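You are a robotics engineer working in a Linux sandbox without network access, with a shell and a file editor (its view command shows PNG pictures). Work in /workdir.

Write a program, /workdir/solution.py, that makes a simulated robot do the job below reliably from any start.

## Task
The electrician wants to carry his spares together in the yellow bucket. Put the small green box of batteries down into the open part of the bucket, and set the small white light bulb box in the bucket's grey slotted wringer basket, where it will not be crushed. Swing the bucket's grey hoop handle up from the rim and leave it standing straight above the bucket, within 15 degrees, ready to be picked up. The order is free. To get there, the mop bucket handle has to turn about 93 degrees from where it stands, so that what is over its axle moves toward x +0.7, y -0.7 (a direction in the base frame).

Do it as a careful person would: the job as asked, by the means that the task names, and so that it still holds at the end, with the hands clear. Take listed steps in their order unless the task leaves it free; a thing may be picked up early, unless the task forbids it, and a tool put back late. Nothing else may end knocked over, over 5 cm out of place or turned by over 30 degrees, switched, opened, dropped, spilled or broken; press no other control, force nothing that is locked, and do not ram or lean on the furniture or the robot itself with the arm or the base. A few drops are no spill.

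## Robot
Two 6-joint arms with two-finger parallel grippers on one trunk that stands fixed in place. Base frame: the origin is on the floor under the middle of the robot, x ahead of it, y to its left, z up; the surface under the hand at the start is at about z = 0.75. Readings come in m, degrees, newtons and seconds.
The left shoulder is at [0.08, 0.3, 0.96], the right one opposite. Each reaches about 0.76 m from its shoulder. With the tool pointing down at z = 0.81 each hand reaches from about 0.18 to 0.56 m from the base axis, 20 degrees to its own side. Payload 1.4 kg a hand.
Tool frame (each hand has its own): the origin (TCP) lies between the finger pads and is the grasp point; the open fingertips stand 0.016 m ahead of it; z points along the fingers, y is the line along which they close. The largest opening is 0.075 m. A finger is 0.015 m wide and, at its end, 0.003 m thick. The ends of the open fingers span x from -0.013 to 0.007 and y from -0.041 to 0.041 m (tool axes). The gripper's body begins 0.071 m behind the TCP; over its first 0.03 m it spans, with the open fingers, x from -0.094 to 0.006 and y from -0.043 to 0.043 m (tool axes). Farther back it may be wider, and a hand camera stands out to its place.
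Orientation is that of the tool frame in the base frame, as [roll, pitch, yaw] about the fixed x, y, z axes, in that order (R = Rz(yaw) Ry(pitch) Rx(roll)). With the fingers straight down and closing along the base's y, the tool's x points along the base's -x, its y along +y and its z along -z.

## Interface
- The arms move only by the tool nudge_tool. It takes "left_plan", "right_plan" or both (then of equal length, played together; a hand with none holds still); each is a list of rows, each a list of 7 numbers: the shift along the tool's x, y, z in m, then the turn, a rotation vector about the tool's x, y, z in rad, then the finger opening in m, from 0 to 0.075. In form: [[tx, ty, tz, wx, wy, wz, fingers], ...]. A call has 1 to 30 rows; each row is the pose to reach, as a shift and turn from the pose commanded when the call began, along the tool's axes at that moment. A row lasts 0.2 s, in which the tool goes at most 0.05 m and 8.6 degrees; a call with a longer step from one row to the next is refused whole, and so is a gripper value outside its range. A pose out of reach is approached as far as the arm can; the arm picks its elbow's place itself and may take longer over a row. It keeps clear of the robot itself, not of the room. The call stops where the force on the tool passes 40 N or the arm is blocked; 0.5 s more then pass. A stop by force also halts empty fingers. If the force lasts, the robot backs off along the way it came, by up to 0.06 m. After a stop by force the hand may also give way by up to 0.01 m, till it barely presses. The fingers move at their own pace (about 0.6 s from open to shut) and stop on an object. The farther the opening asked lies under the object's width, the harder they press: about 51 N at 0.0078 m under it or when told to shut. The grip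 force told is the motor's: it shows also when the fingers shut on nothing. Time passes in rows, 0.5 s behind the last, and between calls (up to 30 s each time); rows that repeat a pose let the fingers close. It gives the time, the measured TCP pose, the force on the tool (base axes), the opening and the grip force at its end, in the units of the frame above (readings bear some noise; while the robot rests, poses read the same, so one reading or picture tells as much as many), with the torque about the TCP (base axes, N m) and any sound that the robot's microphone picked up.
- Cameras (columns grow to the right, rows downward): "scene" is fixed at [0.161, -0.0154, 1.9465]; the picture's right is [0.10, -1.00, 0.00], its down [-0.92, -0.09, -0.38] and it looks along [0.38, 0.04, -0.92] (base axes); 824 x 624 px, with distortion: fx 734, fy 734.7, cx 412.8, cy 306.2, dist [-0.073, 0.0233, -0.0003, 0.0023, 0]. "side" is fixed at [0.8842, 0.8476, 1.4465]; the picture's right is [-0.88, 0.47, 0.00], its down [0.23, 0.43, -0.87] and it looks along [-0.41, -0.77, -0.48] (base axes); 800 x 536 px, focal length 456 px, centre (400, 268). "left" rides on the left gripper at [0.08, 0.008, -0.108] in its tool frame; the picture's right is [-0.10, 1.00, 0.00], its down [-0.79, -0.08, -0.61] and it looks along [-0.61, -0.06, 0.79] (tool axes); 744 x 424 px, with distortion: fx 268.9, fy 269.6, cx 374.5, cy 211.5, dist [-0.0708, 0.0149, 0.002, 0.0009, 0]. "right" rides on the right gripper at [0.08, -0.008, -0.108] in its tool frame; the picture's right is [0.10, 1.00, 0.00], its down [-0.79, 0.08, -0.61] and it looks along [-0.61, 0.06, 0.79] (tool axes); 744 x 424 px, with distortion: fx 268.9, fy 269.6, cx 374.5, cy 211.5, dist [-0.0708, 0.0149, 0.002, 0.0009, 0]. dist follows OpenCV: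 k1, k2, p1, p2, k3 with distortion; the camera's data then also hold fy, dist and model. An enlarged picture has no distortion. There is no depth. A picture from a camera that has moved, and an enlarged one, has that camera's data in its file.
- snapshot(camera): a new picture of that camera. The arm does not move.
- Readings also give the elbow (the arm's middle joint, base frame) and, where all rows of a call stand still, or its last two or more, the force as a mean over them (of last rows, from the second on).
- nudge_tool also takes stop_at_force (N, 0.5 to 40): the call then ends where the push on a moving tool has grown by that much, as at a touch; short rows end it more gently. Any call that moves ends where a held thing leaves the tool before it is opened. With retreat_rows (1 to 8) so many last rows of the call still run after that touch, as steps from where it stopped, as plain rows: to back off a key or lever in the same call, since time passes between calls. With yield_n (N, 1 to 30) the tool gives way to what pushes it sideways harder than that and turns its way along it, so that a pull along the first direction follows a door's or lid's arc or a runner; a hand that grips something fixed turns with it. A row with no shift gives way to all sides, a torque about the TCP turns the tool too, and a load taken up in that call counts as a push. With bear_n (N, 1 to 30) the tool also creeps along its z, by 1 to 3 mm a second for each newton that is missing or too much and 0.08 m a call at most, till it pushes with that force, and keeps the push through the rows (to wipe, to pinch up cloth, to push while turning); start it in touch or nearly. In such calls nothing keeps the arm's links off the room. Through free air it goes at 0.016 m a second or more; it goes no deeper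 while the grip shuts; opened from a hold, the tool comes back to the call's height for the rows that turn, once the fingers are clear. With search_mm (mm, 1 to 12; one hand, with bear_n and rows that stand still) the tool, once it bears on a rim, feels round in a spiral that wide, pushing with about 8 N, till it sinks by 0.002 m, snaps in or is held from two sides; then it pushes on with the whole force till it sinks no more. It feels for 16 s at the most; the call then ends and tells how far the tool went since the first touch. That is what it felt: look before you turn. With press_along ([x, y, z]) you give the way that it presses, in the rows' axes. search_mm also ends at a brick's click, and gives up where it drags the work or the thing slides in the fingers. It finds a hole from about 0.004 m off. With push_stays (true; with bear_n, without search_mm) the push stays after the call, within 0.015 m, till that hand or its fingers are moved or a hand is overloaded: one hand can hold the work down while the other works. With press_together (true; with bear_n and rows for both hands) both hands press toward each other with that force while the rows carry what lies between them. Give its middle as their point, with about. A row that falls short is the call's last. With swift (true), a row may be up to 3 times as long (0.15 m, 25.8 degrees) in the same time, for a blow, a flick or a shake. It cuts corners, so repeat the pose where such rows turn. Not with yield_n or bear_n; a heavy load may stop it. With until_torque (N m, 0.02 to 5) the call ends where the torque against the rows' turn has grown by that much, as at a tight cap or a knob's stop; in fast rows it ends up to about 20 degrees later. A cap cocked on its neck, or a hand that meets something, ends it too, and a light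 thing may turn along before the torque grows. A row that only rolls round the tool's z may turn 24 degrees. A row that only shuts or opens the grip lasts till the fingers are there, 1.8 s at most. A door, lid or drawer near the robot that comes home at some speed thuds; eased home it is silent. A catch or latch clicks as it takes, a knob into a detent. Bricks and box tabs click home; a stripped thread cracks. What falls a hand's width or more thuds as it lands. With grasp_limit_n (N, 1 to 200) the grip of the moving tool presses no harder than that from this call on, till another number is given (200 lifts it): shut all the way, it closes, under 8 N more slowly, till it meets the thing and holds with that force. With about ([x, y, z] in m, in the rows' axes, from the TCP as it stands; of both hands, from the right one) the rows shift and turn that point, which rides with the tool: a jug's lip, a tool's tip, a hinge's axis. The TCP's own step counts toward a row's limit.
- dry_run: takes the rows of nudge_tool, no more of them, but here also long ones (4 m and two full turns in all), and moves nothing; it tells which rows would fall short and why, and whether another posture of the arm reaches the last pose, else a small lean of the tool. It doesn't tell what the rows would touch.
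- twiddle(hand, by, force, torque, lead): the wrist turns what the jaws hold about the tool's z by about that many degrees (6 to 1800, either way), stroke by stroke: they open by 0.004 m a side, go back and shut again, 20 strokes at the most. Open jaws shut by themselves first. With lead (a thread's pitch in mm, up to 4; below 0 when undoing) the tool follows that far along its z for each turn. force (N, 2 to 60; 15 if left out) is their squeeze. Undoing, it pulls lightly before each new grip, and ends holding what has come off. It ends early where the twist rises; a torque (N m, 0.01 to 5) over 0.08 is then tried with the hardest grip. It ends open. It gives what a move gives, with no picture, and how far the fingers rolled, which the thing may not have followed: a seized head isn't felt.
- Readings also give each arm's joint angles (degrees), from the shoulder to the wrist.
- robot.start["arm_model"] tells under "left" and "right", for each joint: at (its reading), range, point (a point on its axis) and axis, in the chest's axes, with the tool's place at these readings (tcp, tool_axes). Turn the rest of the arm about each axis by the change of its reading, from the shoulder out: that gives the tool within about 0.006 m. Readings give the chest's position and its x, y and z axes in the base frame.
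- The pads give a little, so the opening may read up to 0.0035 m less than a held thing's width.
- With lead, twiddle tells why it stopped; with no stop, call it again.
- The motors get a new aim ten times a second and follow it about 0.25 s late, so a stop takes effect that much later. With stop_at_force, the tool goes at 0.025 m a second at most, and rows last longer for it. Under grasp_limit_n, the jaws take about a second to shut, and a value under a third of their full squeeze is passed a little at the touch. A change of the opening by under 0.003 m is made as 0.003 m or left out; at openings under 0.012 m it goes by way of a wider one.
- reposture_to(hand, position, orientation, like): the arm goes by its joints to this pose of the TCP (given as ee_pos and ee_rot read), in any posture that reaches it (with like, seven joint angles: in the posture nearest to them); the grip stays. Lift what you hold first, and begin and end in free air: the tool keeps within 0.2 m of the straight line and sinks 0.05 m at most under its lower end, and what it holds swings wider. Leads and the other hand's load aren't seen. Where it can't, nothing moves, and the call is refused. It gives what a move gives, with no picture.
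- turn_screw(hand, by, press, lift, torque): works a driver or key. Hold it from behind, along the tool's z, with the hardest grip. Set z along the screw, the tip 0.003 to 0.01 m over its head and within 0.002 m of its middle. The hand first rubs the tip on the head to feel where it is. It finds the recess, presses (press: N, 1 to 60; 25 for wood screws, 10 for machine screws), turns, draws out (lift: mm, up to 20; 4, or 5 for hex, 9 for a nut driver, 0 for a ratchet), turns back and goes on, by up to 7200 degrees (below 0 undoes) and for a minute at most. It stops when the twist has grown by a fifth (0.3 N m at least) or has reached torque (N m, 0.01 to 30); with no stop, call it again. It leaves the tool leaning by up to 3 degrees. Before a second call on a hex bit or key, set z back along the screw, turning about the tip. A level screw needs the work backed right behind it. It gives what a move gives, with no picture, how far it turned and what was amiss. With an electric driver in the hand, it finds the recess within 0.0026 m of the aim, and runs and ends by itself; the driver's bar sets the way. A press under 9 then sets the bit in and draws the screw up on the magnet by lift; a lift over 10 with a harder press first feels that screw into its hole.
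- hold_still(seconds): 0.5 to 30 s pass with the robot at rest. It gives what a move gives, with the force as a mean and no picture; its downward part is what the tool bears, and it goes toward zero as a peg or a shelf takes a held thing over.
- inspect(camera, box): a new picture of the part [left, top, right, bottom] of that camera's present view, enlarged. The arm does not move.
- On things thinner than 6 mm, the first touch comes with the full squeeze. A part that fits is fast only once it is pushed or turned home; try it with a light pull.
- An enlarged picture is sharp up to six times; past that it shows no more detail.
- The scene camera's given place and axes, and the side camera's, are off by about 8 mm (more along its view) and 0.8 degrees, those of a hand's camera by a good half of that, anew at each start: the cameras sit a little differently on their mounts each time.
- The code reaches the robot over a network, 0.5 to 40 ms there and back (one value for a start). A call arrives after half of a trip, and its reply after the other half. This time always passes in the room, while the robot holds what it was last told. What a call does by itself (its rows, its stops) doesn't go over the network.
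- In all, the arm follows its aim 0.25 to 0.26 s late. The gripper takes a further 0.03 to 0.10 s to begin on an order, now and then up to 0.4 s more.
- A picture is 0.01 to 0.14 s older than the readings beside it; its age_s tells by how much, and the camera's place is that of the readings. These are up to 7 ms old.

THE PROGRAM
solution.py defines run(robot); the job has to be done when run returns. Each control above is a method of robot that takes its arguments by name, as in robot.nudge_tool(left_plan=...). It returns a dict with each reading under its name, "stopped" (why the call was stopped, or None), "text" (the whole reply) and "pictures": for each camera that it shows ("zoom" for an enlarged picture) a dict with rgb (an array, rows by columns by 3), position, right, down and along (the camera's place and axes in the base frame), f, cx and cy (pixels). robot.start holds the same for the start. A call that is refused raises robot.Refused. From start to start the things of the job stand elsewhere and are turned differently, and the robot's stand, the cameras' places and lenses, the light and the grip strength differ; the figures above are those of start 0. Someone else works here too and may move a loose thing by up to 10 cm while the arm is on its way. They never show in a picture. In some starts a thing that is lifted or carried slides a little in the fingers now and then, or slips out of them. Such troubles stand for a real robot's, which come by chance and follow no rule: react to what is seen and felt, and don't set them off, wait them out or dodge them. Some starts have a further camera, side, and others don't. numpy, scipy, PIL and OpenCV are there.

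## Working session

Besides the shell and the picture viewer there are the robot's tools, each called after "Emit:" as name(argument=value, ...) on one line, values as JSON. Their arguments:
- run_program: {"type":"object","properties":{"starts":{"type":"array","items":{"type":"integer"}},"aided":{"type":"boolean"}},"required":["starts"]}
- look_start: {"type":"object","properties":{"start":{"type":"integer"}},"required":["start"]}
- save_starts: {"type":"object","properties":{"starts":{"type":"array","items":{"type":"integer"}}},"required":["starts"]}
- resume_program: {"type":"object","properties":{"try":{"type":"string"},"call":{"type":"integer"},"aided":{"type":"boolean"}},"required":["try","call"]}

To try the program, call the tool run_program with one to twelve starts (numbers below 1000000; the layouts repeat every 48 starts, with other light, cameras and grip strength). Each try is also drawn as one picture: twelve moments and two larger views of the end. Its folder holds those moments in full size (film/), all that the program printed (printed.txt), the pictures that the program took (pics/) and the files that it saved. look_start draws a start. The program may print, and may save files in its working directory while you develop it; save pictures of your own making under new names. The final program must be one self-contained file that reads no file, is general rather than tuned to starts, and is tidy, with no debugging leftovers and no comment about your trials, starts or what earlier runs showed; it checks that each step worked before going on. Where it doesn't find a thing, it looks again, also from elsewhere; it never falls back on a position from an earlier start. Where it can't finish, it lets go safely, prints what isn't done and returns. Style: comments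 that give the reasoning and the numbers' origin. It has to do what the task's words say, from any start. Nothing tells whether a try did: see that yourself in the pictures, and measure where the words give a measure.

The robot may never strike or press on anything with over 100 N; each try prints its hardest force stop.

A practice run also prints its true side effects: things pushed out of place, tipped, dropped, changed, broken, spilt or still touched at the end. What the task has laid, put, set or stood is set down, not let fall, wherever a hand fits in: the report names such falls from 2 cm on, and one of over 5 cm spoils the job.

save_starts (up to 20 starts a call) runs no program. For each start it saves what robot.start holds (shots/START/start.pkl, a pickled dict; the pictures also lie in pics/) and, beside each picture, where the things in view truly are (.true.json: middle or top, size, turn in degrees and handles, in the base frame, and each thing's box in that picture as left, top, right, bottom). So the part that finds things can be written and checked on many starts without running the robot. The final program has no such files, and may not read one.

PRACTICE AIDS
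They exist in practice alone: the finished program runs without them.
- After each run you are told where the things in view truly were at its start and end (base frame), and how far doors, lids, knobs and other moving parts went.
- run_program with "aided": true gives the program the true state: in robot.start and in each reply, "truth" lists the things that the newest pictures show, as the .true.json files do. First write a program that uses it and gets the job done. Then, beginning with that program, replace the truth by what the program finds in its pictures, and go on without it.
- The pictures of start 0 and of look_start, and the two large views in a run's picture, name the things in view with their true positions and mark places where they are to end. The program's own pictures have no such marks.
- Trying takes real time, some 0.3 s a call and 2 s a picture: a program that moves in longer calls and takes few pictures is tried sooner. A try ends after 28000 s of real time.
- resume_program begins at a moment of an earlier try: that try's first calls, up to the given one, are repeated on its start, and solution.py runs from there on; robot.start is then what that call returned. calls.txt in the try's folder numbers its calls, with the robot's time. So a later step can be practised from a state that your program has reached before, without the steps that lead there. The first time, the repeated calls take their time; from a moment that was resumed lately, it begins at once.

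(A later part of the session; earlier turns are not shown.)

```bash
cd /workdir/dev; cat src/h_job.py
```

```text
# ---------------------------------------------------------------- the job

FORK = 0.025  # an opening at which the hoop's band lies loosely between the fingers


class Job:
    """The steps of the job. Each may be begun again after a Trouble, from whatever state that has left."""

    def __init__(self, robot):
        self.robot, self.scene = robot, Scene()
        self.left, self.right = self.arms = [Arm(robot, name, self.scene) for name in ("left", "right")]
        self.home = None  # the bucket's place before it was swung
        self.spots = {}  # where each box was first seen: that is free table for certain
        self.seen = {}  # each box's pose when it was last seen on the table
        self.hoop_radius = 0.1455  # of the fingertips on the lying hoop: midway between the lip and the band's edge

    # ------------------------------------------------------------ looking

    def overview(self):
        """A picture from the scene camera, with the arms marked as covering it."""
        picture = self.scene.fixed_picture(self.robot.snapshot(camera="scene")["pictures"]["scene"])
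        for arm in self.arms:
            picture.hide(apply(inverse(self.scene.camera(picture)), body(arm.joints, arm.side, arm.hand)))
        return picture

    def pictures_from_above(self):
        """Yields pictures of the table: from the scene camera with the arms out of its way, then from the hands."""
        for arm in self.arms:
            arm.park()
        yield self.overview()
        for arm in self.arms:
            for swing in (0, 35):
                arm.travel(forward(np.array([swing, 0, 70, 65, 90, 0]), arm.side))
                yield arm.look()
            arm.park()

    def find_bucket(self):
        """Finds the bucket wherever it stands, and returns the picture that shows it."""
        scene = self.scene
        for picture in self.pictures_from_above():
            believed, guess = scene["bucket"], bucket_guess(picture, scene.camera(picture))
            guess[2] = believed[2] + wrap(guess[2] - believed[2])
            for place in (guess, believed):
                scene.expect_bucket(place, (0.02, 0.02, 12))
                if scene.measure_bucket(picture):
                    return picture
        raise Trouble("the bucket is not to be seen")

    def glance(self, arm):
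        """Measures the bucket from a hand, and tells whether it showed as believed.

        The joints' offsets change a little with posture and load, so the newest view is given more weight.
        """
        self.scene.loosen(arm.name, (0.08, 0.1, 0.1, 0.2, 0.2, 0.2))
        self.scene.loosen("bucket", (0.001, 0.001, 0.3))
        return self.scene.measure_bucket(arm.look())

    def confirm_bucket(self, arm):
        if not self.glance(arm):
            raise Trouble("the bucket is not where it was")

    def calibrate(self):
        """Shows each hand the bucket in postures that differ enough to tell its joints' offsets apart."""
        self.find_bucket()
        for arm, views in ((self.left, ((20, 0), (0, 0), (-22, -60))), (self.right, ((0, 0), (22, 60)))):
            for aside, roll in views:
                view = view_of_bucket(arm.side, self.scene, aside, roll)
                if view is not None:
                    arm.travel(view)
                    self.confirm_bucket(arm)
            arm.park()

    def sightings(self, box, arm):
        """Yields poses at which the box seems to stand in the arm's reach, looking again and from elsewhere for each."""
        for picture in self.pictures_from_above():
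            camera = self.scene.camera(self.scene.hide_bucket(picture))
            found = box.candidates(picture, camera, shoulder(arm.side), 0.85)
            if picture.fixed:
                found = self.enlarged(box, picture, [at[:3, 3] for _, at in found])
            best = cheapest((-likeness, at) for likeness, at in found if likeness > LIKE)
            if best is not None:
                yield best

    def enlarged(self, box, picture, places):
        """The box's likeliest poses in enlarged parts of the scene camera's picture, round four places at most."""
        found = []
        for _ in range(4):
            if not places or any(likeness > SURE for likeness, _ in found):
                break
            middle = picture.project(apply(inverse(self.scene.camera(picture)), places[0]))
            low = np.clip(middle - [80, 60], 0, np.array(picture.size[::-1]) - [161, 121]).astype(int)
            reply = self.robot.inspect(camera="scene", box=[int(v) for v in (*low, *(low + [160, 120]))])
            zoom = self.scene.fixed_picture(reply["pictures"]["zoom"])
            found += box.candidates(zoom, self.scene.camera(zoom), places[0], 0.03)
            places = [place for place in places if np.linalg.norm(place - places[0]) > 0.03]
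        return found

    def see_box(self, box, arm, believed):
        picture = self.scene.hide_bucket(arm.look())
        return box.close_up(picture, self.scene.camera(picture), believed)

    def find_box(self, box, arm):
        """The box's pose as the arm's camera sees it from near by: where it was seen last, or else anywhere."""
        arm.open(OPEN)
        last = [self.seen.pop(box)] if box in self.seen else []
        for guess in chain(last, islice(self.sightings(box, arm), 1), self.sightings(box, arm)):
            view = view_of_box(guess, arm.side, self.scene)
            if view is not None:
                arm.travel(view)
                at = self.see_box(box, arm, guess)
                if at is not None:
                    self.spots.setdefault(box, at[:3, 3])
                    self.seen[box] = at
                    return at
        raise Trouble(f"the {box.name} is not to be seen on the table")

    # ------------------------------------------------------------ the boxes

    def handle(self, box, arm, at, lift=True):
        """Lifts the box off the table if it can and may, or else turns it so that it can be taken."""
        def plan(at):
            ways = [(self.lift, grasp_of_box)] * lift + [(self.twist, twist_of_box), (self.push, turning_push)]
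            for act, planner in ways:
                tools = planner(box, at, arm.side, self.scene)
                if tools is not None:
                    return act, tools
            raise Trouble(f"the {box.name} is out of reach")

        arm.travel(plan(at)[1][0])
        before, at = at, self.see_box(box, arm, at)
        if at is None or apart(before, at)[0] > 0.02:
            return  # it has been moved meanwhile
        act, tools = plan(at)
        arm.reach(tools[0])
        arm.way_in = [arm.joints]
        act(box, arm, at, tools[1:])

    def lift(self, box, arm, at, tools):
        width = box.size[np.abs(tools[0][:3, 1] @ at[:3, :3]).argmax()]
        if arm.reach(tools[0], pace=0.012) < 0.01 and arm.grip(box.force, width - 0.008, width + 0.005):
            arm.box, arm.load, arm.force, arm.way_in = box, squared_up(at, arm.tool), box.weight * UP, []
            arm.line(drawn_back(arm.tool, 0.05, 0.01), pace=0.01)
        else:
            arm.let_go(OPEN, 0.03, 0.04)

    def twist(self, box, arm, at, tools):
        if arm.reach(tools[0], pace=0.012) < 0.01 and arm.grip(0.6 * box.force, box.size.min() - 0.008, OPEN - 0.005):
            arm.line(*tools[1:], pace=0.012, free=False)
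        arm.let_go(OPEN, 0.03, 0.04)

    def push(self, box, arm, at, tools):
        arm.open(0.0)
        arm.reach(tools[0], pace=0.015)
        arm.line(tools[1], pace=0.006, free=False)
        # Pushed off its middle, the box slides at about half its weight.
        arm.force = 0.5 * box.weight * unit((tools[2] - tools[0])[:3, 3])
        arm.line(*tools[2:], pace=0.006, free=False)
        arm.let_go(0.0, 0.04, 0.04)

    def pick(self, box, arm):
        for _ in range(6):
            self.handle(box, arm, self.find_box(box, arm))
            if arm.box:
                return
        raise Trouble(f"the {box.name} could not be taken")

    def put_back(self, arm):
        """Stands the held box where it was first seen, lying along the arm's reach, and lets go."""
        arm.look()
        tool = standing_on_table(arm.box, arm.load, self.spots[arm.box], arm.side, self.scene)
        arm.travel(shift(z=0.03) @ tool)
        arm.reach(shift(z=0.008) @ tool, pace=0.01)
        arm.set_down(tool, OPEN)
        arm.line(drawn_back(arm.tool, 0.015, 0.07))

    def line_up_battery(self):
        """Sees to it that the battery box can be taken also when the bucket has been swung toward it."""
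        swung = self.scene.with_bucket_at(working_place(self.scene["bucket"]))
        for _ in range(5):
            at = self.find_box(BATTERY, self.left)
            if grasp_of_box(BATTERY, at, self.left.side, swung, gap=0.03):  # the swing ends 0.02 m off at the most
                return
            self.handle(BATTERY, self.left, at, lift=False)

    def lower(self, arm, berth, guess):
        """Sets the held box down in the bucket by a way near the tool poses guess, and withdraws."""
        scene, box = self.scene, arm.box
        arm.travel(forward(nearest(scene.bucket @ guess[:1], arm.side)[0], arm.side))
        self.confirm_bucket(arm)
        path, clearance = descent(arm, berth, guess)
        if clearance < -0.003:  # the soft arm gives way by so much at 1 N or so
            raise Trouble(f"there is no room to lower the {box.name}")
        way = inverse(scene.bucket) @ forward(path, arm.side)
        for k, leg in enumerate(np.split(way, range(3, len(way), 2))):
            if k in (1, 2):  # while the camera still sees the rim
                self.glance(arm)
            tools = scene.bucket @ leg
            joints = [joints_for(tool, arm.side) for tool in tools]
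            arm.follow(joints, 0.014)
            if apart(arm.tool, tools[-1])[0] > 0.005:
                arm.line(tools[-1])
            height = box.surface(arm.tool @ arm.load)[:, 2].min() - berth.spot[2]
            if apart(arm.tool, tools[-1])[0] > 0.012 and height > 0.015:
                raise Trouble(f"the hand is held up {height:.3f} m over the floor")
            arm.way_in += joints
        at = box.settled(tools[-1] @ arm.load)
        arm.set_down(tools[-1], arm.width + berth.slack)
        arm.back_off(4)
        picture = arm.look()
        seen = box.close_up(picture, scene.camera(picture), at, berth.spot[2])
        arm.withdraw()

    def stow_bulb(self):
        arm = self.right
        if not arm.box:
            self.pick(BULB, arm)
        radial = heading(apply(self.scene.bucket, IN_BASKET.spot) - shoulder(arm.side)) - self.scene["bucket"][2]
        self.lower(arm, IN_BASKET, np.array([pointing((BASKET, 0, z), radial, BULB.tilt) for z in np.linspace(1.15, 0.99, 7)]))

    def stow_battery(self):
        arm = self.left
        self.right.park()
        if not turned_to_left_arm(self.scene["bucket"]):
            if arm.box:
                self.put_back(arm)
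            self.line_up_battery()
            self.home = self.scene["bucket"] if self.home is None else self.home
            self.swing(working_place(self.scene["bucket"]), turned_to_left_arm)
        if not arm.box:
            self.pick(BATTERY, arm)
        self.lower(arm, IN_OPEN_PART, WAY_DOWN)

    # ------------------------------------------------------------ the bucket

    def swing(self, goal, good):
        """Drags the bucket by the lip of its open end toward the place goal, until good(its place)."""
        arm, scene = self.left, self.scene
        for _ in range(3):
            if good(scene["bucket"]):
                return
            pinch = lip_pinch(swing_route(scene["bucket"], goal), arm.side, scene.hoop)
            if pinch is None:
                raise Trouble("the bucket's lip is out of reach")
            arm.open(0.055)
            arm.travel(drawn_back(scene.bucket @ pinch, 0.04, 0.04))
            self.confirm_bucket(arm)
            arm.reach(drawn_back(scene.bucket @ pinch, *OVER_LIP))
            try:
                if arm.reach(scene.bucket @ pinch, pace=0.012) < 0.01 and arm.grip(200, 0.007, 0.022):
                    self.drag(pinch, goal)
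            finally:
                arm.relax()
                arm.let_go(0.055, 0.04, 0.025)
            scene.loosen("bucket", (0.01, 0.01, 4))
            if not scene.measure_bucket(self.overview()):
                self.find_bucket()
        if not good(scene["bucket"]):
            raise Trouble("the bucket does not follow the hand")

    def drag(self, pinch, goal):
        """Leads the pinched lip along the route, then beyond its end by what the bucket is seen to trail."""
        arm, scene, aim = self.left, self.scene, goal
        arm.line(*(swing_route(scene["bucket"], goal)[1:] @ pinch), pace=0.014, free=False)
        for left in (2, 1, 0):
            led = arm.tool @ inverse(pinch) @ shift(z=LIP[2])
            scene.expect_bucket((*led[:2, 3], goal[2] + wrap(heading(led[:3, 0]) - goal[2])), (0.02, 0.02, 8))
            if not left or not scene.measure_bucket(self.overview()) or at_place(scene["bucket"], goal, 0.01, 3):
                break
            aim = aim + np.clip(goal - scene["bucket"], (-0.025, -0.025, -8), (0.025, 0.025, 8))
            arm.line(standing(aim) @ pinch, pace=0.01, free=False)

    def swing_back(self):
        # The task lets things end 0.05 m and 30 degrees from where they stood: half of that will do.
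        if self.home is not None:
            self.swing(self.home, lambda place: at_place(place, self.home, 0.025, 10))

    # ------------------------------------------------------------ the hoop

    def survey(self):
        """Finds the bucket anew, and the angle of its hoop."""
        picture = self.find_bucket()
        angle = hoop_angle(picture, inverse(self.scene.camera(picture)) @ self.scene.bucket)
        self.scene.hoop = HOOP_AT_REST if angle > 65 else angle

    def lift_hoop(self):
        """Lifts the lying hoop by a third of its way, and leaves it resting on the lower fingertip."""
        arm, scene = self.left, self.scene

        def arc(first, last):
            return along_hoop(scene, arm.side, first, last, self.hoop_radius)

        arm.open(0.04)
        arm.travel(arc(HOOP_AT_REST, 80)[0] @ shift(z=-0.06))
        self.confirm_bucket(arm)
        arm.reach(arc(HOOP_AT_REST, 80)[0] @ shift(z=-0.02))
        self.glance(arm)
        arm.way_in = [arm.joints]
        arm.reach(arc(HOOP_AT_REST, 80)[0], within=0.0025, pace=0.008)
        # The band lies under the lip and stands out by 0.012 m only, so the fingertips take just its edge.
        if not arm.grip(15, 0.003, 0.02):
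            self.hoop_radius -= 0.003
            arm.open(0.04)
            raise Trouble("the fingertips missed the hoop")
        arm.line(*arc(HOOP_AT_REST, 80), pace=0.008, free=False)
        if apart(arm.tool, arc(80, 80)[0])[0] > 0.02:
            arm.line(arc(HOOP_AT_REST, 80)[0], pace=0.008, free=False)
            self.hoop_radius += 0.003
            arm.open(0.04)
            raise Trouble("the upper finger is caught under the lip")
        arm.way_in = []
        arm.line(*arc(80, 58), pace=0.01, free=False)
        arm.open(FORK)

    def push_hoop(self, first, last):
        arm, scene = self.left, self.scene
        # The band is 0.016 m wide: the fingertip pushes on its inner half, as it would drop a hoop that it passed over.
        arm.line(*along_hoop(scene, arm.side, first, last, HOOP[1] - 0.003, FORK), pace=0.008, free=False)

    def raise_hoop(self):
        """Pushes the hoop upright with one fingertip: a hold on the band would twist it and drag the bucket."""
        arm, scene = self.left, self.scene
        if scene.hoop > 65:
            self.lift_hoop()
            first = 62
        else:
            first = scene.hoop + 10
            arm.open(FORK)
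            arm.travel(along_hoop(scene, arm.side, first, 0, HOOP[1] - 0.003, FORK)[0] @ shift(z=-0.05))
        self.push_hoop(first, 3)
        scene.hoop = 0
        arm.line(scene.bucket @ shift(0, 0.07, -0.01) @ inverse(scene.bucket) @ arm.tool, pace=0.012)
        self.survey()
        if abs(scene.hoop) > 10:
            raise Trouble(f"the hoop stands {scene.hoop:.0f} degrees from upright")

    # ------------------------------------------------------------ the whole

    def attempt(self, what, step, tries):
        """Tries a step until it works, and tells whether it did. The hands are empty afterwards."""
        for k in range(tries):
            try:
                if k:
                    self.survey()
                step()
                return True
            except (Trouble, self.robot.Refused) as trouble:
                print(f"Trouble with {what}: {trouble}.")
        for arm in self.arms:
            if arm.box:
                try:
                    self.put_back(arm)
                except (Trouble, self.robot.Refused):
                    arm.open(OPEN)
        print(f"Not done: {what}.")
        return False

    def park(self):
        for arm in self.arms:
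            arm.park()


def run(robot):
    job = Job(robot)
    if not job.attempt("finding the bucket, and so the whole job", job.calibrate, 3):
        return
    # The hoop comes last, since it stands in the way of the hands once it is up.
    done = [job.attempt("setting the bulb box in the basket", job.stow_bulb, 4),
            job.attempt("putting the battery box in the bucket", job.stow_battery, 5),
            job.attempt("turning the bucket back", job.swing_back, 2),
            job.attempt("raising the hoop", job.raise_hoop, 4),
            job.attempt("taking the hands away", job.park, 2)]
    if all(done):
        print("Done: both boxes are in the bucket and its hoop stands upright.")
```

```bash
cd /workdir/dev; cat src/g_scene.py; cat src/e_body.py
```

```text
# ---------------------------------------------------------------- what the robot knows

class Trouble(Exception):
    """A step has not come out as it should."""


class Scene:
    """One Gaussian belief about each arm's joint offsets, the scene camera's error and the bucket's place.

    The hands lie degrees from where they are read because each joint's zero is off. Every picture of
    the bucket tells of these offsets too, so after a few views a hand finds it within 2 mm or so.
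    """
    PARTS = {"left": slice(0, 6), "right": slice(6, 12), "scene": slice(12, 18), "bucket": slice(18, 21)}
    # What the offsets do not explain of a camera's pose: 1.5 mm and 0.3 degrees, anew in each picture.
    VIEW_NOISE = np.diag([0.0015] * 3 + [0.005] * 3) ** 2

    def __init__(self):
        joints = [0.6, 0.6, 0.6, 2, 2, 2]  # degrees: some mm at the shoulder, and the task's 2 to 6 at the hand
        camera = [0.004, 0.004, 0.009, 0.007, 0.007, 0.007]  # the task's 8 mm and 0.8 degrees, shared among the axes
        self.mean, self.cov = np.zeros(21), np.diag(joints + joints + camera + [1, 1, 180]) ** 2
        self.hoop = HOOP_AT_REST

    def __getitem__(self, part):
        return self.mean[self.PARTS[part]].copy()

    @property
    def bucket(self):
        return standing(self["bucket"])

    def loosen(self, part, spread):
        self.cov[self.PARTS[part], self.PARTS[part]] += np.diag(spread) ** 2

    def expect_bucket(self, place, spread):
        k = self.PARTS["bucket"]
        self.mean[k], self.cov[k], self.cov[:, k] = place, 0, 0
        self.loosen("bucket", spread)

    def with_bucket_at(self, place):
        other = Scene()
        other.mean[self.PARTS["bucket"]] = place
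        return other

    def fixed_picture(self, data):
        told = told_pose(data)
        return Picture(data, lambda x: told @ nudged(x[self.PARTS["scene"]]), fixed=True)

    def camera(self, picture):
        return picture.camera(self.mean)

    def measure_bucket(self, picture):
        """Learns from a picture of the bucket, and tells whether it shows the bucket about as believed."""
        def view_of(x):
            return inverse(picture.camera(x) @ nudged(x[-6:])) @ standing(x[self.PARTS["bucket"]])

        share, mean, cov = fit(bucket_shape(self.hoop), picture, view_of,
                               np.r_[self.mean, np.zeros(6)], block_diag(self.cov, self.VIEW_NOISE))
        if share < (0.55 if picture.fixed else 0.45):  # a true fit has 0.6 to 0.9 of its outline on edges
            return False
        self.mean, self.cov = mean[:-6], cov[:-6, :-6]
        return True

    def hide_bucket(self, picture):
        faces, _ = bucket_shape(self.hoop).draw(picture, inverse(self.camera(picture)) @ self.bucket)
        picture.hidden[faces >= 0] = 1
        return picture


# ---------------------------------------------------------------- an arm

NO_FORCE = np.zeros(3)
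PARKED = np.array([-25.0, -10, 90, 50, 90, 0])  # high, and turned out of the scene camera's view of the table


def strides(path, side):
    """The length of each step of a path of joints. 170 degrees of the tool, or 300 of a joint, count as a metre."""
    tools = forward(path, side)
    cosine = ((tools[1:, :3, :3] * tools[:-1, :3, :3]).sum((1, 2)) - 1) / 2
    return np.maximum.reduce([np.linalg.norm(np.diff(tools[:, :3, 3], axis=0), axis=1),
                              np.degrees(np.arccos(cosine.clip(-1, 1))) / 170, np.abs(np.diff(path, axis=0)).max(1) / 300])


def paced(path, side, pace):
    """Rows along a path of joints at pace m a row. Three rows to start and to stop keep the soft joints from swinging."""
    fine = blend(len(path), 20) @ path
    along = np.r_[0, strides(fine, side).cumsum()]
    rows = np.arange(int(along[-1] / pace) + 4) + 0.5
    speed = np.minimum(3, np.minimum(rows, rows[::-1]))
    return np.stack([np.interp(speed.cumsum() / speed.sum() * along[-1], along, q) for q in fine.T], 1)


class Arm:
    """Moves one arm by its true joints, making up for its offsets, its friction and its sag."""
    # Both are measured from how far the joints stay behind their aims: moving freely, and bearing a known weight.
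    FRICTION = np.array([0.2, 0.7, 0.45, 0.35, 0.4, 0.35])  # degrees
    SOFTNESS = np.array([0.3, 0.3, 0.85, 3.3, 3.3, 3.3])  # degrees for each N m

    def __init__(self, robot, name, scene):
        self.robot, self.name, self.scene, self.side = robot, name, scene, 1 if name == "left" else -1
        self.mount = calibrated_mount(Picture(robot.start["pictures"][name]), self.side)
        self.opening = OPEN
        self.widths = None  # the range of openings in which the fingers hold what they have gripped
        self.box, self.load = None, None  # the box in the hand, and its pose in the tool frame
        self.force = self.exerted = NO_FORCE  # what the tool is to exert in the next move, and did in the last
        self.way_in = []  # joints by which the hand came into a narrow place, and by which it has to leave
        self.take(robot.start)
        self.aim, self.lead = self.read, np.zeros(6)

    def take(self, reply):
        rotation = Rotation.from_euler("xyz", reply[f"{self.name}_ee_rot"], degrees=True).as_matrix()
        self.read = joints_for(pose(reply[f"{self.name}_ee_pos"], rotation), self.side)
        self.width = reply[f"{self.name}_grip_width"]

    @property
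    def joints(self):
        return self.read + self.scene[self.name]

    @property
    def tool(self):
        return forward(self.joints, self.side)

    @property
    def hand(self):
        """Points on the hand and on the box in it, in the tool frame."""
        return np.vstack([hand_points(self.side, self.width)] + ([self.box.surface(self.load)] if self.box else []))

    def look(self):
        """A picture from the hand. It also shows how a held box lies in the fingers now."""
        data = self.robot.snapshot(camera=self.name)["pictures"][self.name]
        read, part = self.read, Scene.PARTS[self.name]
        picture = Picture(data, lambda x: forward(read + x[part], self.side) @ self.mount)
        hide_hand(picture, self.mount, self.width)
        if self.box:
            self.load = self.box.in_hand(picture, self.mount, self.load)
            picture.hide(self.box.surface(inverse(self.mount) @ self.load, 0.002))
        return picture

    def send(self, aims, **options):
        """Plays rows of joint aims; raises Trouble if the arm is stopped or loses what it holds."""
        path = np.vstack([self.aim, aims])
        # A row may be 0.05 m and 8.6 degrees, and a call may have 30 rows.
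        aims = np.vstack([np.linspace(a, b, int(far / 0.047) + 2)[1:]
                          for a, b, far in zip(path, path[1:], strides(path, self.side))])
        for part in np.split(aims, range(30, len(aims), 30)):
            back = inverse(forward(self.aim, self.side))
            rows = [[*map(float, step_of(back @ tool)), float(self.opening)] for tool in forward(part, self.side)]
            reply = self.robot.nudge_tool(**{f"{self.name}_plan": rows}, **options)
            self.take(reply)
            self.aim, short = part[-1], "out of reach" in reply["text"]
            if reply["stopped"] or short:
                self.aim, self.lead, self.exerted = self.read, np.zeros(6), NO_FORCE  # the robot has given up that aim
            if self.widths and not self.widths[0] < self.width < self.widths[1]:
                self.widths, self.box, self.force = None, None, NO_FORCE
                raise Trouble(f"the {self.name} hand lost its hold")
            if reply["stopped"] or short:
                raise Trouble(f"the {self.name} arm was stopped: {reply['stopped'] or 'out of reach'}")

    def follow(self, path, pace, free=True):
        """Moves along a path of joints at pace m a row.

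        The aims lead each joint by its friction, and by as much as it yields to the force on the tool.
        After a move through free air, the height that is missing corrects the force that bears the hand up.
        """
        rows, aims, before = paced(np.vstack([self.joints, path]), self.side, pace), [], self.joints
        for k, q in enumerate(rows):
            self.lead = np.clip(self.lead + 8 * (q - before), -self.FRICTION, self.FRICTION)
            places = forward(np.vstack([q, q + np.degrees(1e-4) * np.eye(6)]), self.side)[:, :3, 3]
            force = self.exerted + (self.force - self.exerted) * min(1, (k + 1) / 4)
            torques = (places[1:] - places[0]) / 1e-4 @ force
            aims.append(within_range(q - self.scene[self.name] + self.lead + self.SOFTNESS * torques))
            before = q
        self.exerted = self.force
        self.send(aims)
        if free:
            # The hand sinks by up to 8 mm for each N, so this makes up for about half of what is missing.
            self.force = self.force + 70 * np.clip(places[0, 2] - self.tool[2, 3], -0.008, 0.008) * UP

    def line(self, *targets, pace=0.02, free=True):
        """Moves the tool straight to each of the poses in turn."""
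        path, start = [], self.tool
        for target in targets:
            count, step = int(apart(start, target)[0] / 0.02) + 1, step_of(inverse(start) @ target)
            path += [joints_for(start @ nudged(step * (k + 1) / count), self.side) for k in range(count)]
            start = target
        self.follow(path, pace, free)

    def reach(self, target, within=0.004, pace=0.02):
        """Moves straight to a pose and trims what is left; tells by how much it is off in the end."""
        for _ in range(3):
            self.line(target, pace=pace)
            off = apart(self.tool, target)[0]
            if off < within or off > 0.015:  # so far off, the hand has met something
                break
        return off

    def back_off(self, steps):
        self.follow(self.way_in[::-1][:steps], 0.02, free=False)
        del self.way_in[-steps:]

    def withdraw(self):
        """Leaves a narrow place by the way it came."""
        while self.way_in:
            self.back_off(5)

    def travel(self, tool):
        """Goes to a pose of the tool: directly if that is near and clear, else above all that stands on the table."""
        self.withdraw()
        ends = [self.joints, joints_for(tool, self.side)]
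        direct = apart(self.tool, tool)[0] < 0.2 and clear(np.linspace(*ends, 12), self.side, self.hand, self.scene, 0.012)
        over = [above(q, self.side) for q in ends if not direct and forward(q, self.side)[2, 3] < OVER_ALL - 0.04]
        self.follow(over + ends[1:], 0.035 if self.box else 0.044)

    def park(self):
        if np.abs(self.joints - PARKED).max() > 8:
            self.travel(forward(PARKED, self.side))

    def relax(self):
        """Aims at where the arm is, so that it does not spring away when it lets go of what has held it back."""
        self.lead = np.zeros(6)
        for _ in range(3):
            if np.abs(self.aim - self.read).max() > 1:
                self.send(np.linspace(self.aim, within_range(self.read), 4)[1:])

    def grip(self, force, narrowest, widest):
        """Shuts the fingers, and tells whether they hold a thing of the right width."""
        self.opening = 0.0
        self.send([self.aim], grasp_limit_n=force)
        if self.width >= widest:  # the gripper may start late, and still be on its way
            self.send([self.aim] * 3)
        self.widths = (narrowest, widest) if narrowest < self.width < widest else None
        return self.widths is not None

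    def open(self, opening):
        self.widths, self.box, self.force = None, None, NO_FORCE
        if opening != self.opening:
            self.opening = min(opening, OPEN)
            self.send([self.aim])

    def let_go(self, opening, up, back):
        """Opens the fingers and draws them back. If that is cut short, the next travel begins with it."""
        self.way_in = [joints_for(drawn_back(self.tool, up, back), self.side)]
        self.open(opening)
        self.withdraw()

    def set_down(self, tool, opening):
        """Lets go of the box where it is believed to touch down: after aiming 6 mm lower, with its weight given up."""
        self.force = NO_FORCE
        self.line(shift(z=-0.006) @ tool, pace=0.005, free=False)
        self.open(opening)


# ---------------------------------------------------------------- the arm's build
# Joints q are the six that move, from the shoulder out; side is +1 for the left arm and -1 for
# the right. Lengths and ranges are those of robot.start["arm_model"].

UPPER_ARM, FOREARM, WRIST, HAND = 0.264, (-0.06, 0, 0.245), 0.0739, (0.044, 0, 0.1665)
# The ranges less a few degrees. The elbow is straight at 14 degrees, where the arm cannot be steered,
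# and from 164 degrees on the hand may meet the upper arm.
LOW, HIGH = np.array([-80, -85, 22, -86, 5, -115]), np.array([80, 115, 165, 86, 175, 115])


def shoulder(side):
    return np.array([0.06, 0.3 * side, 0.96])


def links(q, side):
    """The frames of the forearm's end, the wrist and the tool, for joints q or an array of them."""
    q = np.moveaxis(q, -1, 0)
    forearm = (pose(shoulder(side)) @ turn("z", -side * q[0]) @ shift(x=0.02) @ turn("y", q[1])
               @ shift(z=UPPER_ARM) @ turn("y", q[2]) @ pose(FOREARM))
    wrist = forearm @ turn("y", q[3]) @ shift(z=WRIST)
    return forearm, wrist, wrist @ turn("x", side * (90 - q[4])) @ turn("z", -side * q[5]) @ pose(HAND)


def forward(q, side):
    return links(q, side)[2]


def joints_for(tool, side):
    """The joints that give a tool pose; if it is too far, those of the straight arm."""
    wrist = apply(tool, np.negative(HAND)) - shoulder(side)
    swing = heading(wrist)
    m = (turn("z", -swing) @ tool)[:3, :3]
    pitch = np.arctan2(m[0, 2], m[2, 2]) % (2 * np.pi)
    out, up = np.hypot(*wrist[:2]) - 0.02 - WRIST * np.sin(pitch), wrist[2] - WRIST * np.cos(pitch)
    lower = np.linalg.norm(FOREARM)
    bend = np.arccos(np.clip((out ** 2 + up ** 2 - UPPER_ARM ** 2 - lower ** 2) / (2 * UPPER_ARM * lower), -1, 1))
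    q2 = np.arctan2(out, up) - np.arctan2(lower * np.sin(bend), UPPER_ARM + lower * np.cos(bend))
    q3 = bend - np.arctan2(FOREARM[0], FOREARM[2])
    return np.degrees([-side * np.radians(swing), q2, q3, pitch - q2 - q3,
                       np.pi / 2 + side * np.arcsin(m[1, 2].clip(-1, 1)), -side * np.arctan2(m[1, 0], m[1, 1])])


def leeway(q):
    """Degrees from the nearest end of a joint's range; below zero if out of reach."""
    return np.minimum(q - LOW, HIGH - q).min(-1)


def within_range(q):
    """Joints in their ranges. If the elbow has to bend more, its neighbours keep the hand's way and lean."""
    short = max(0, LOW[2] - q[2])
    return np.clip(q + short * np.array([0, -0.49, 1, -0.51, 0, 0]), LOW, HIGH)


def block(low, high, spacing):
    """Points on the surface of a box."""
    axes = [np.linspace(a, b, int(np.ceil((b - a) / spacing)) + 1) for a, b in zip(low, high)]
    points = np.array(list(product(*axes)))
    return points[((points == points.min(0)) | (points == points.max(0))).any(1)]


def tube(radius, low, high):
    """Points on a tube along z."""
    t = np.radians(np.arange(0, 360, 36))
    heights = np.linspace(low, high, int((high - low) / 0.02) + 1)
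    return np.vstack([np.stack([radius * np.cos(t), radius * np.sin(t), z + 0 * t], 1) for z in heights])


# The task gives the fingertips and the gripper's plate; the rest is measured from pictures of the arm.
FINGER = np.array([(x, thick, z) for z, back, thick in ((0.016, -0.013, 0.003), (-0.018, -0.044, 0.009),
                                                        (-0.057, -0.094, 0.024)) for x in (back, 0.007)])
PALM = np.vstack([block((-0.094, -0.044, -0.09), (0.006, 0.044, -0.071), 0.03),
                  block((-0.094, -0.015, -0.115), (-0.07, 0.015, -0.1), 0.05),
                  tube(0.029, -0.197, -0.09) + [-0.044, 0, 0]])
CAMERA = np.vstack([apply(shift(0.0885, 0.008, -0.119) @ turn("y", -37.7), block([-0.011] * 3, [0.011] * 3, 0.03)),
                    block((0, 0, -0.128), (0.075, 0.009, -0.12), 0.015)])
MOTORS = np.vstack([apply(turn("y", 90), tube(0.029, -0.088, -0.03)),
                    block((-0.088, -0.016, -0.045), (-0.03, 0.016, -0.044), 0.05),
                    apply(shift(z=-WRIST) @ turn("x", 90), tube(0.034, -0.045, 0.045))])
SLEEVE = block((-0.01, -0.03, -0.18), (0.028, 0.03, -0.03), 0.03)


def hand_points(side, opening):
    """Points on the hand in the tool frame; with no opening given, without the fingers."""
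    fingers = [] if opening is None else [(FINGER + [0, opening / 2, 0]) * [1, sign, 1] for sign in (-1, 1)]
    return np.vstack([PALM, CAMERA * [1, side, 1], *fingers])


def body(q, side, hand):
    """Where the forearm, the wrist and the points hand of the tool frame are at joints q."""
    return np.concatenate([apply(frame, points) for frame, points in zip(links(q, side), (SLEEVE, MOTORS, hand))], -2)


def own_gap(points, side):
    """How far points are from the shoulder's motor and the beam under it, as dry_run maps them."""
    x, y, z = np.moveaxis(points - shoulder(side), -1, 0)
    return np.minimum(np.sqrt(x ** 2 + y ** 2 + z.clip(0) ** 2) - 0.075, beyond_corner(x - 0.075, z + 0.06))


def told_mount(side):
    """A hand camera's pose in its tool frame, as the task gives it."""
    along = unit(np.array([-0.6092, -0.06 * side, 0.7908]))
    down = unit(np.cross(along, [-0.098 * side, 0.995, 0]))
    return pose((0.08, 0.008 * side, -0.108), np.stack([np.cross(down, along), down, along], 1))


class Fingers:
    """The outline of the open fingers as their own camera sees it: a target to calibrate that camera."""
    # Chains of corners, measured from many hand pictures: (x, distance outside the pad, z) in the
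    # tool frame. The first chains belong to the finger away from the camera's side, the others to the near one.
    FAR = ([(.0058, .003, .016), (.0062, .0075, -.0121), (.0066, .0246, -.054), (.0067, .0246, -.0618)],
           [(.004, 0, .016), (-.0076, 0, .015), (-.0454, 0, -.0397)],
           [(.0006, -.0017, -.0711), (-.0009, -.0326, -.0703)])
    NEAR = ([(.0051, .0031, .016), (.006, .0073, -.0114), (.0053, .0237, -.0491), (.0039, .0249, -.0651)],
            [(-.0078, 0, .0158), (-.0411, 0, -.0378)],
            [(.0069, -.032, -.064), (.0069, -.013, -.0641)])

    def __init__(self, side):
        chains = [(np.array(corners) + [0, OPEN / 2, 0]) * [1, sign * side, 1]
                  for sign, group in ((-1, self.FAR), (1, self.NEAR)) for corners in group]
        start, along = np.vstack([c[:-1] for c in chains]), np.vstack([np.diff(c, axis=0) for c in chains])
        self.along = along.repeat(8, 0)
        self.points = start.repeat(8, 0) + self.along * np.tile(np.linspace(0.12, 0.88, 8), len(start))[:, None]

    def outline(self, picture, view):
        here, ahead = (picture.project(apply(view, self.points + d * self.along)) for d in (0, 0.01))
        return self.points, unit(ahead - here)[:, ::-1] * [1, -1], np.zeros(len(here), bool)


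def calibrated_mount(picture, side):
    """The camera's true pose in its tool frame, from a picture of the open fingers."""
    told = told_mount(side)
    spread = np.diag([0.003, 0.003, 0.006, 0.005, 0.005, 0.005]) ** 2  # a good half of the fixed cameras' error
    share, step, _ = fit(Fingers(side), picture, lambda x: inverse(told @ nudged(x)), np.zeros(6), spread, tries=3)
    return told @ nudged(step) if share > 0.5 else told


def hide_hand(picture, mount, opening):
    """Marks the part of a hand's picture that its own fingers and palm cover."""
    finger = np.array([(.009, -.002, .019), (.009, .006, .019), (.009, .028, -.05), (.009, .028, -.075),
                       (-.012, -.002, .019), (-.09, -.002, -.06), (.009, -.002, -.075)]) + [0, opening / 2, 0]
    palm = [(.009, -.06, -.06), (.009, .06, -.06), (.02, .06, -.11), (.02, -.06, -.11)]
    for part in (finger, finger * [1, -1, 1], palm):
        picture.hide(apply(inverse(mount), part))
```

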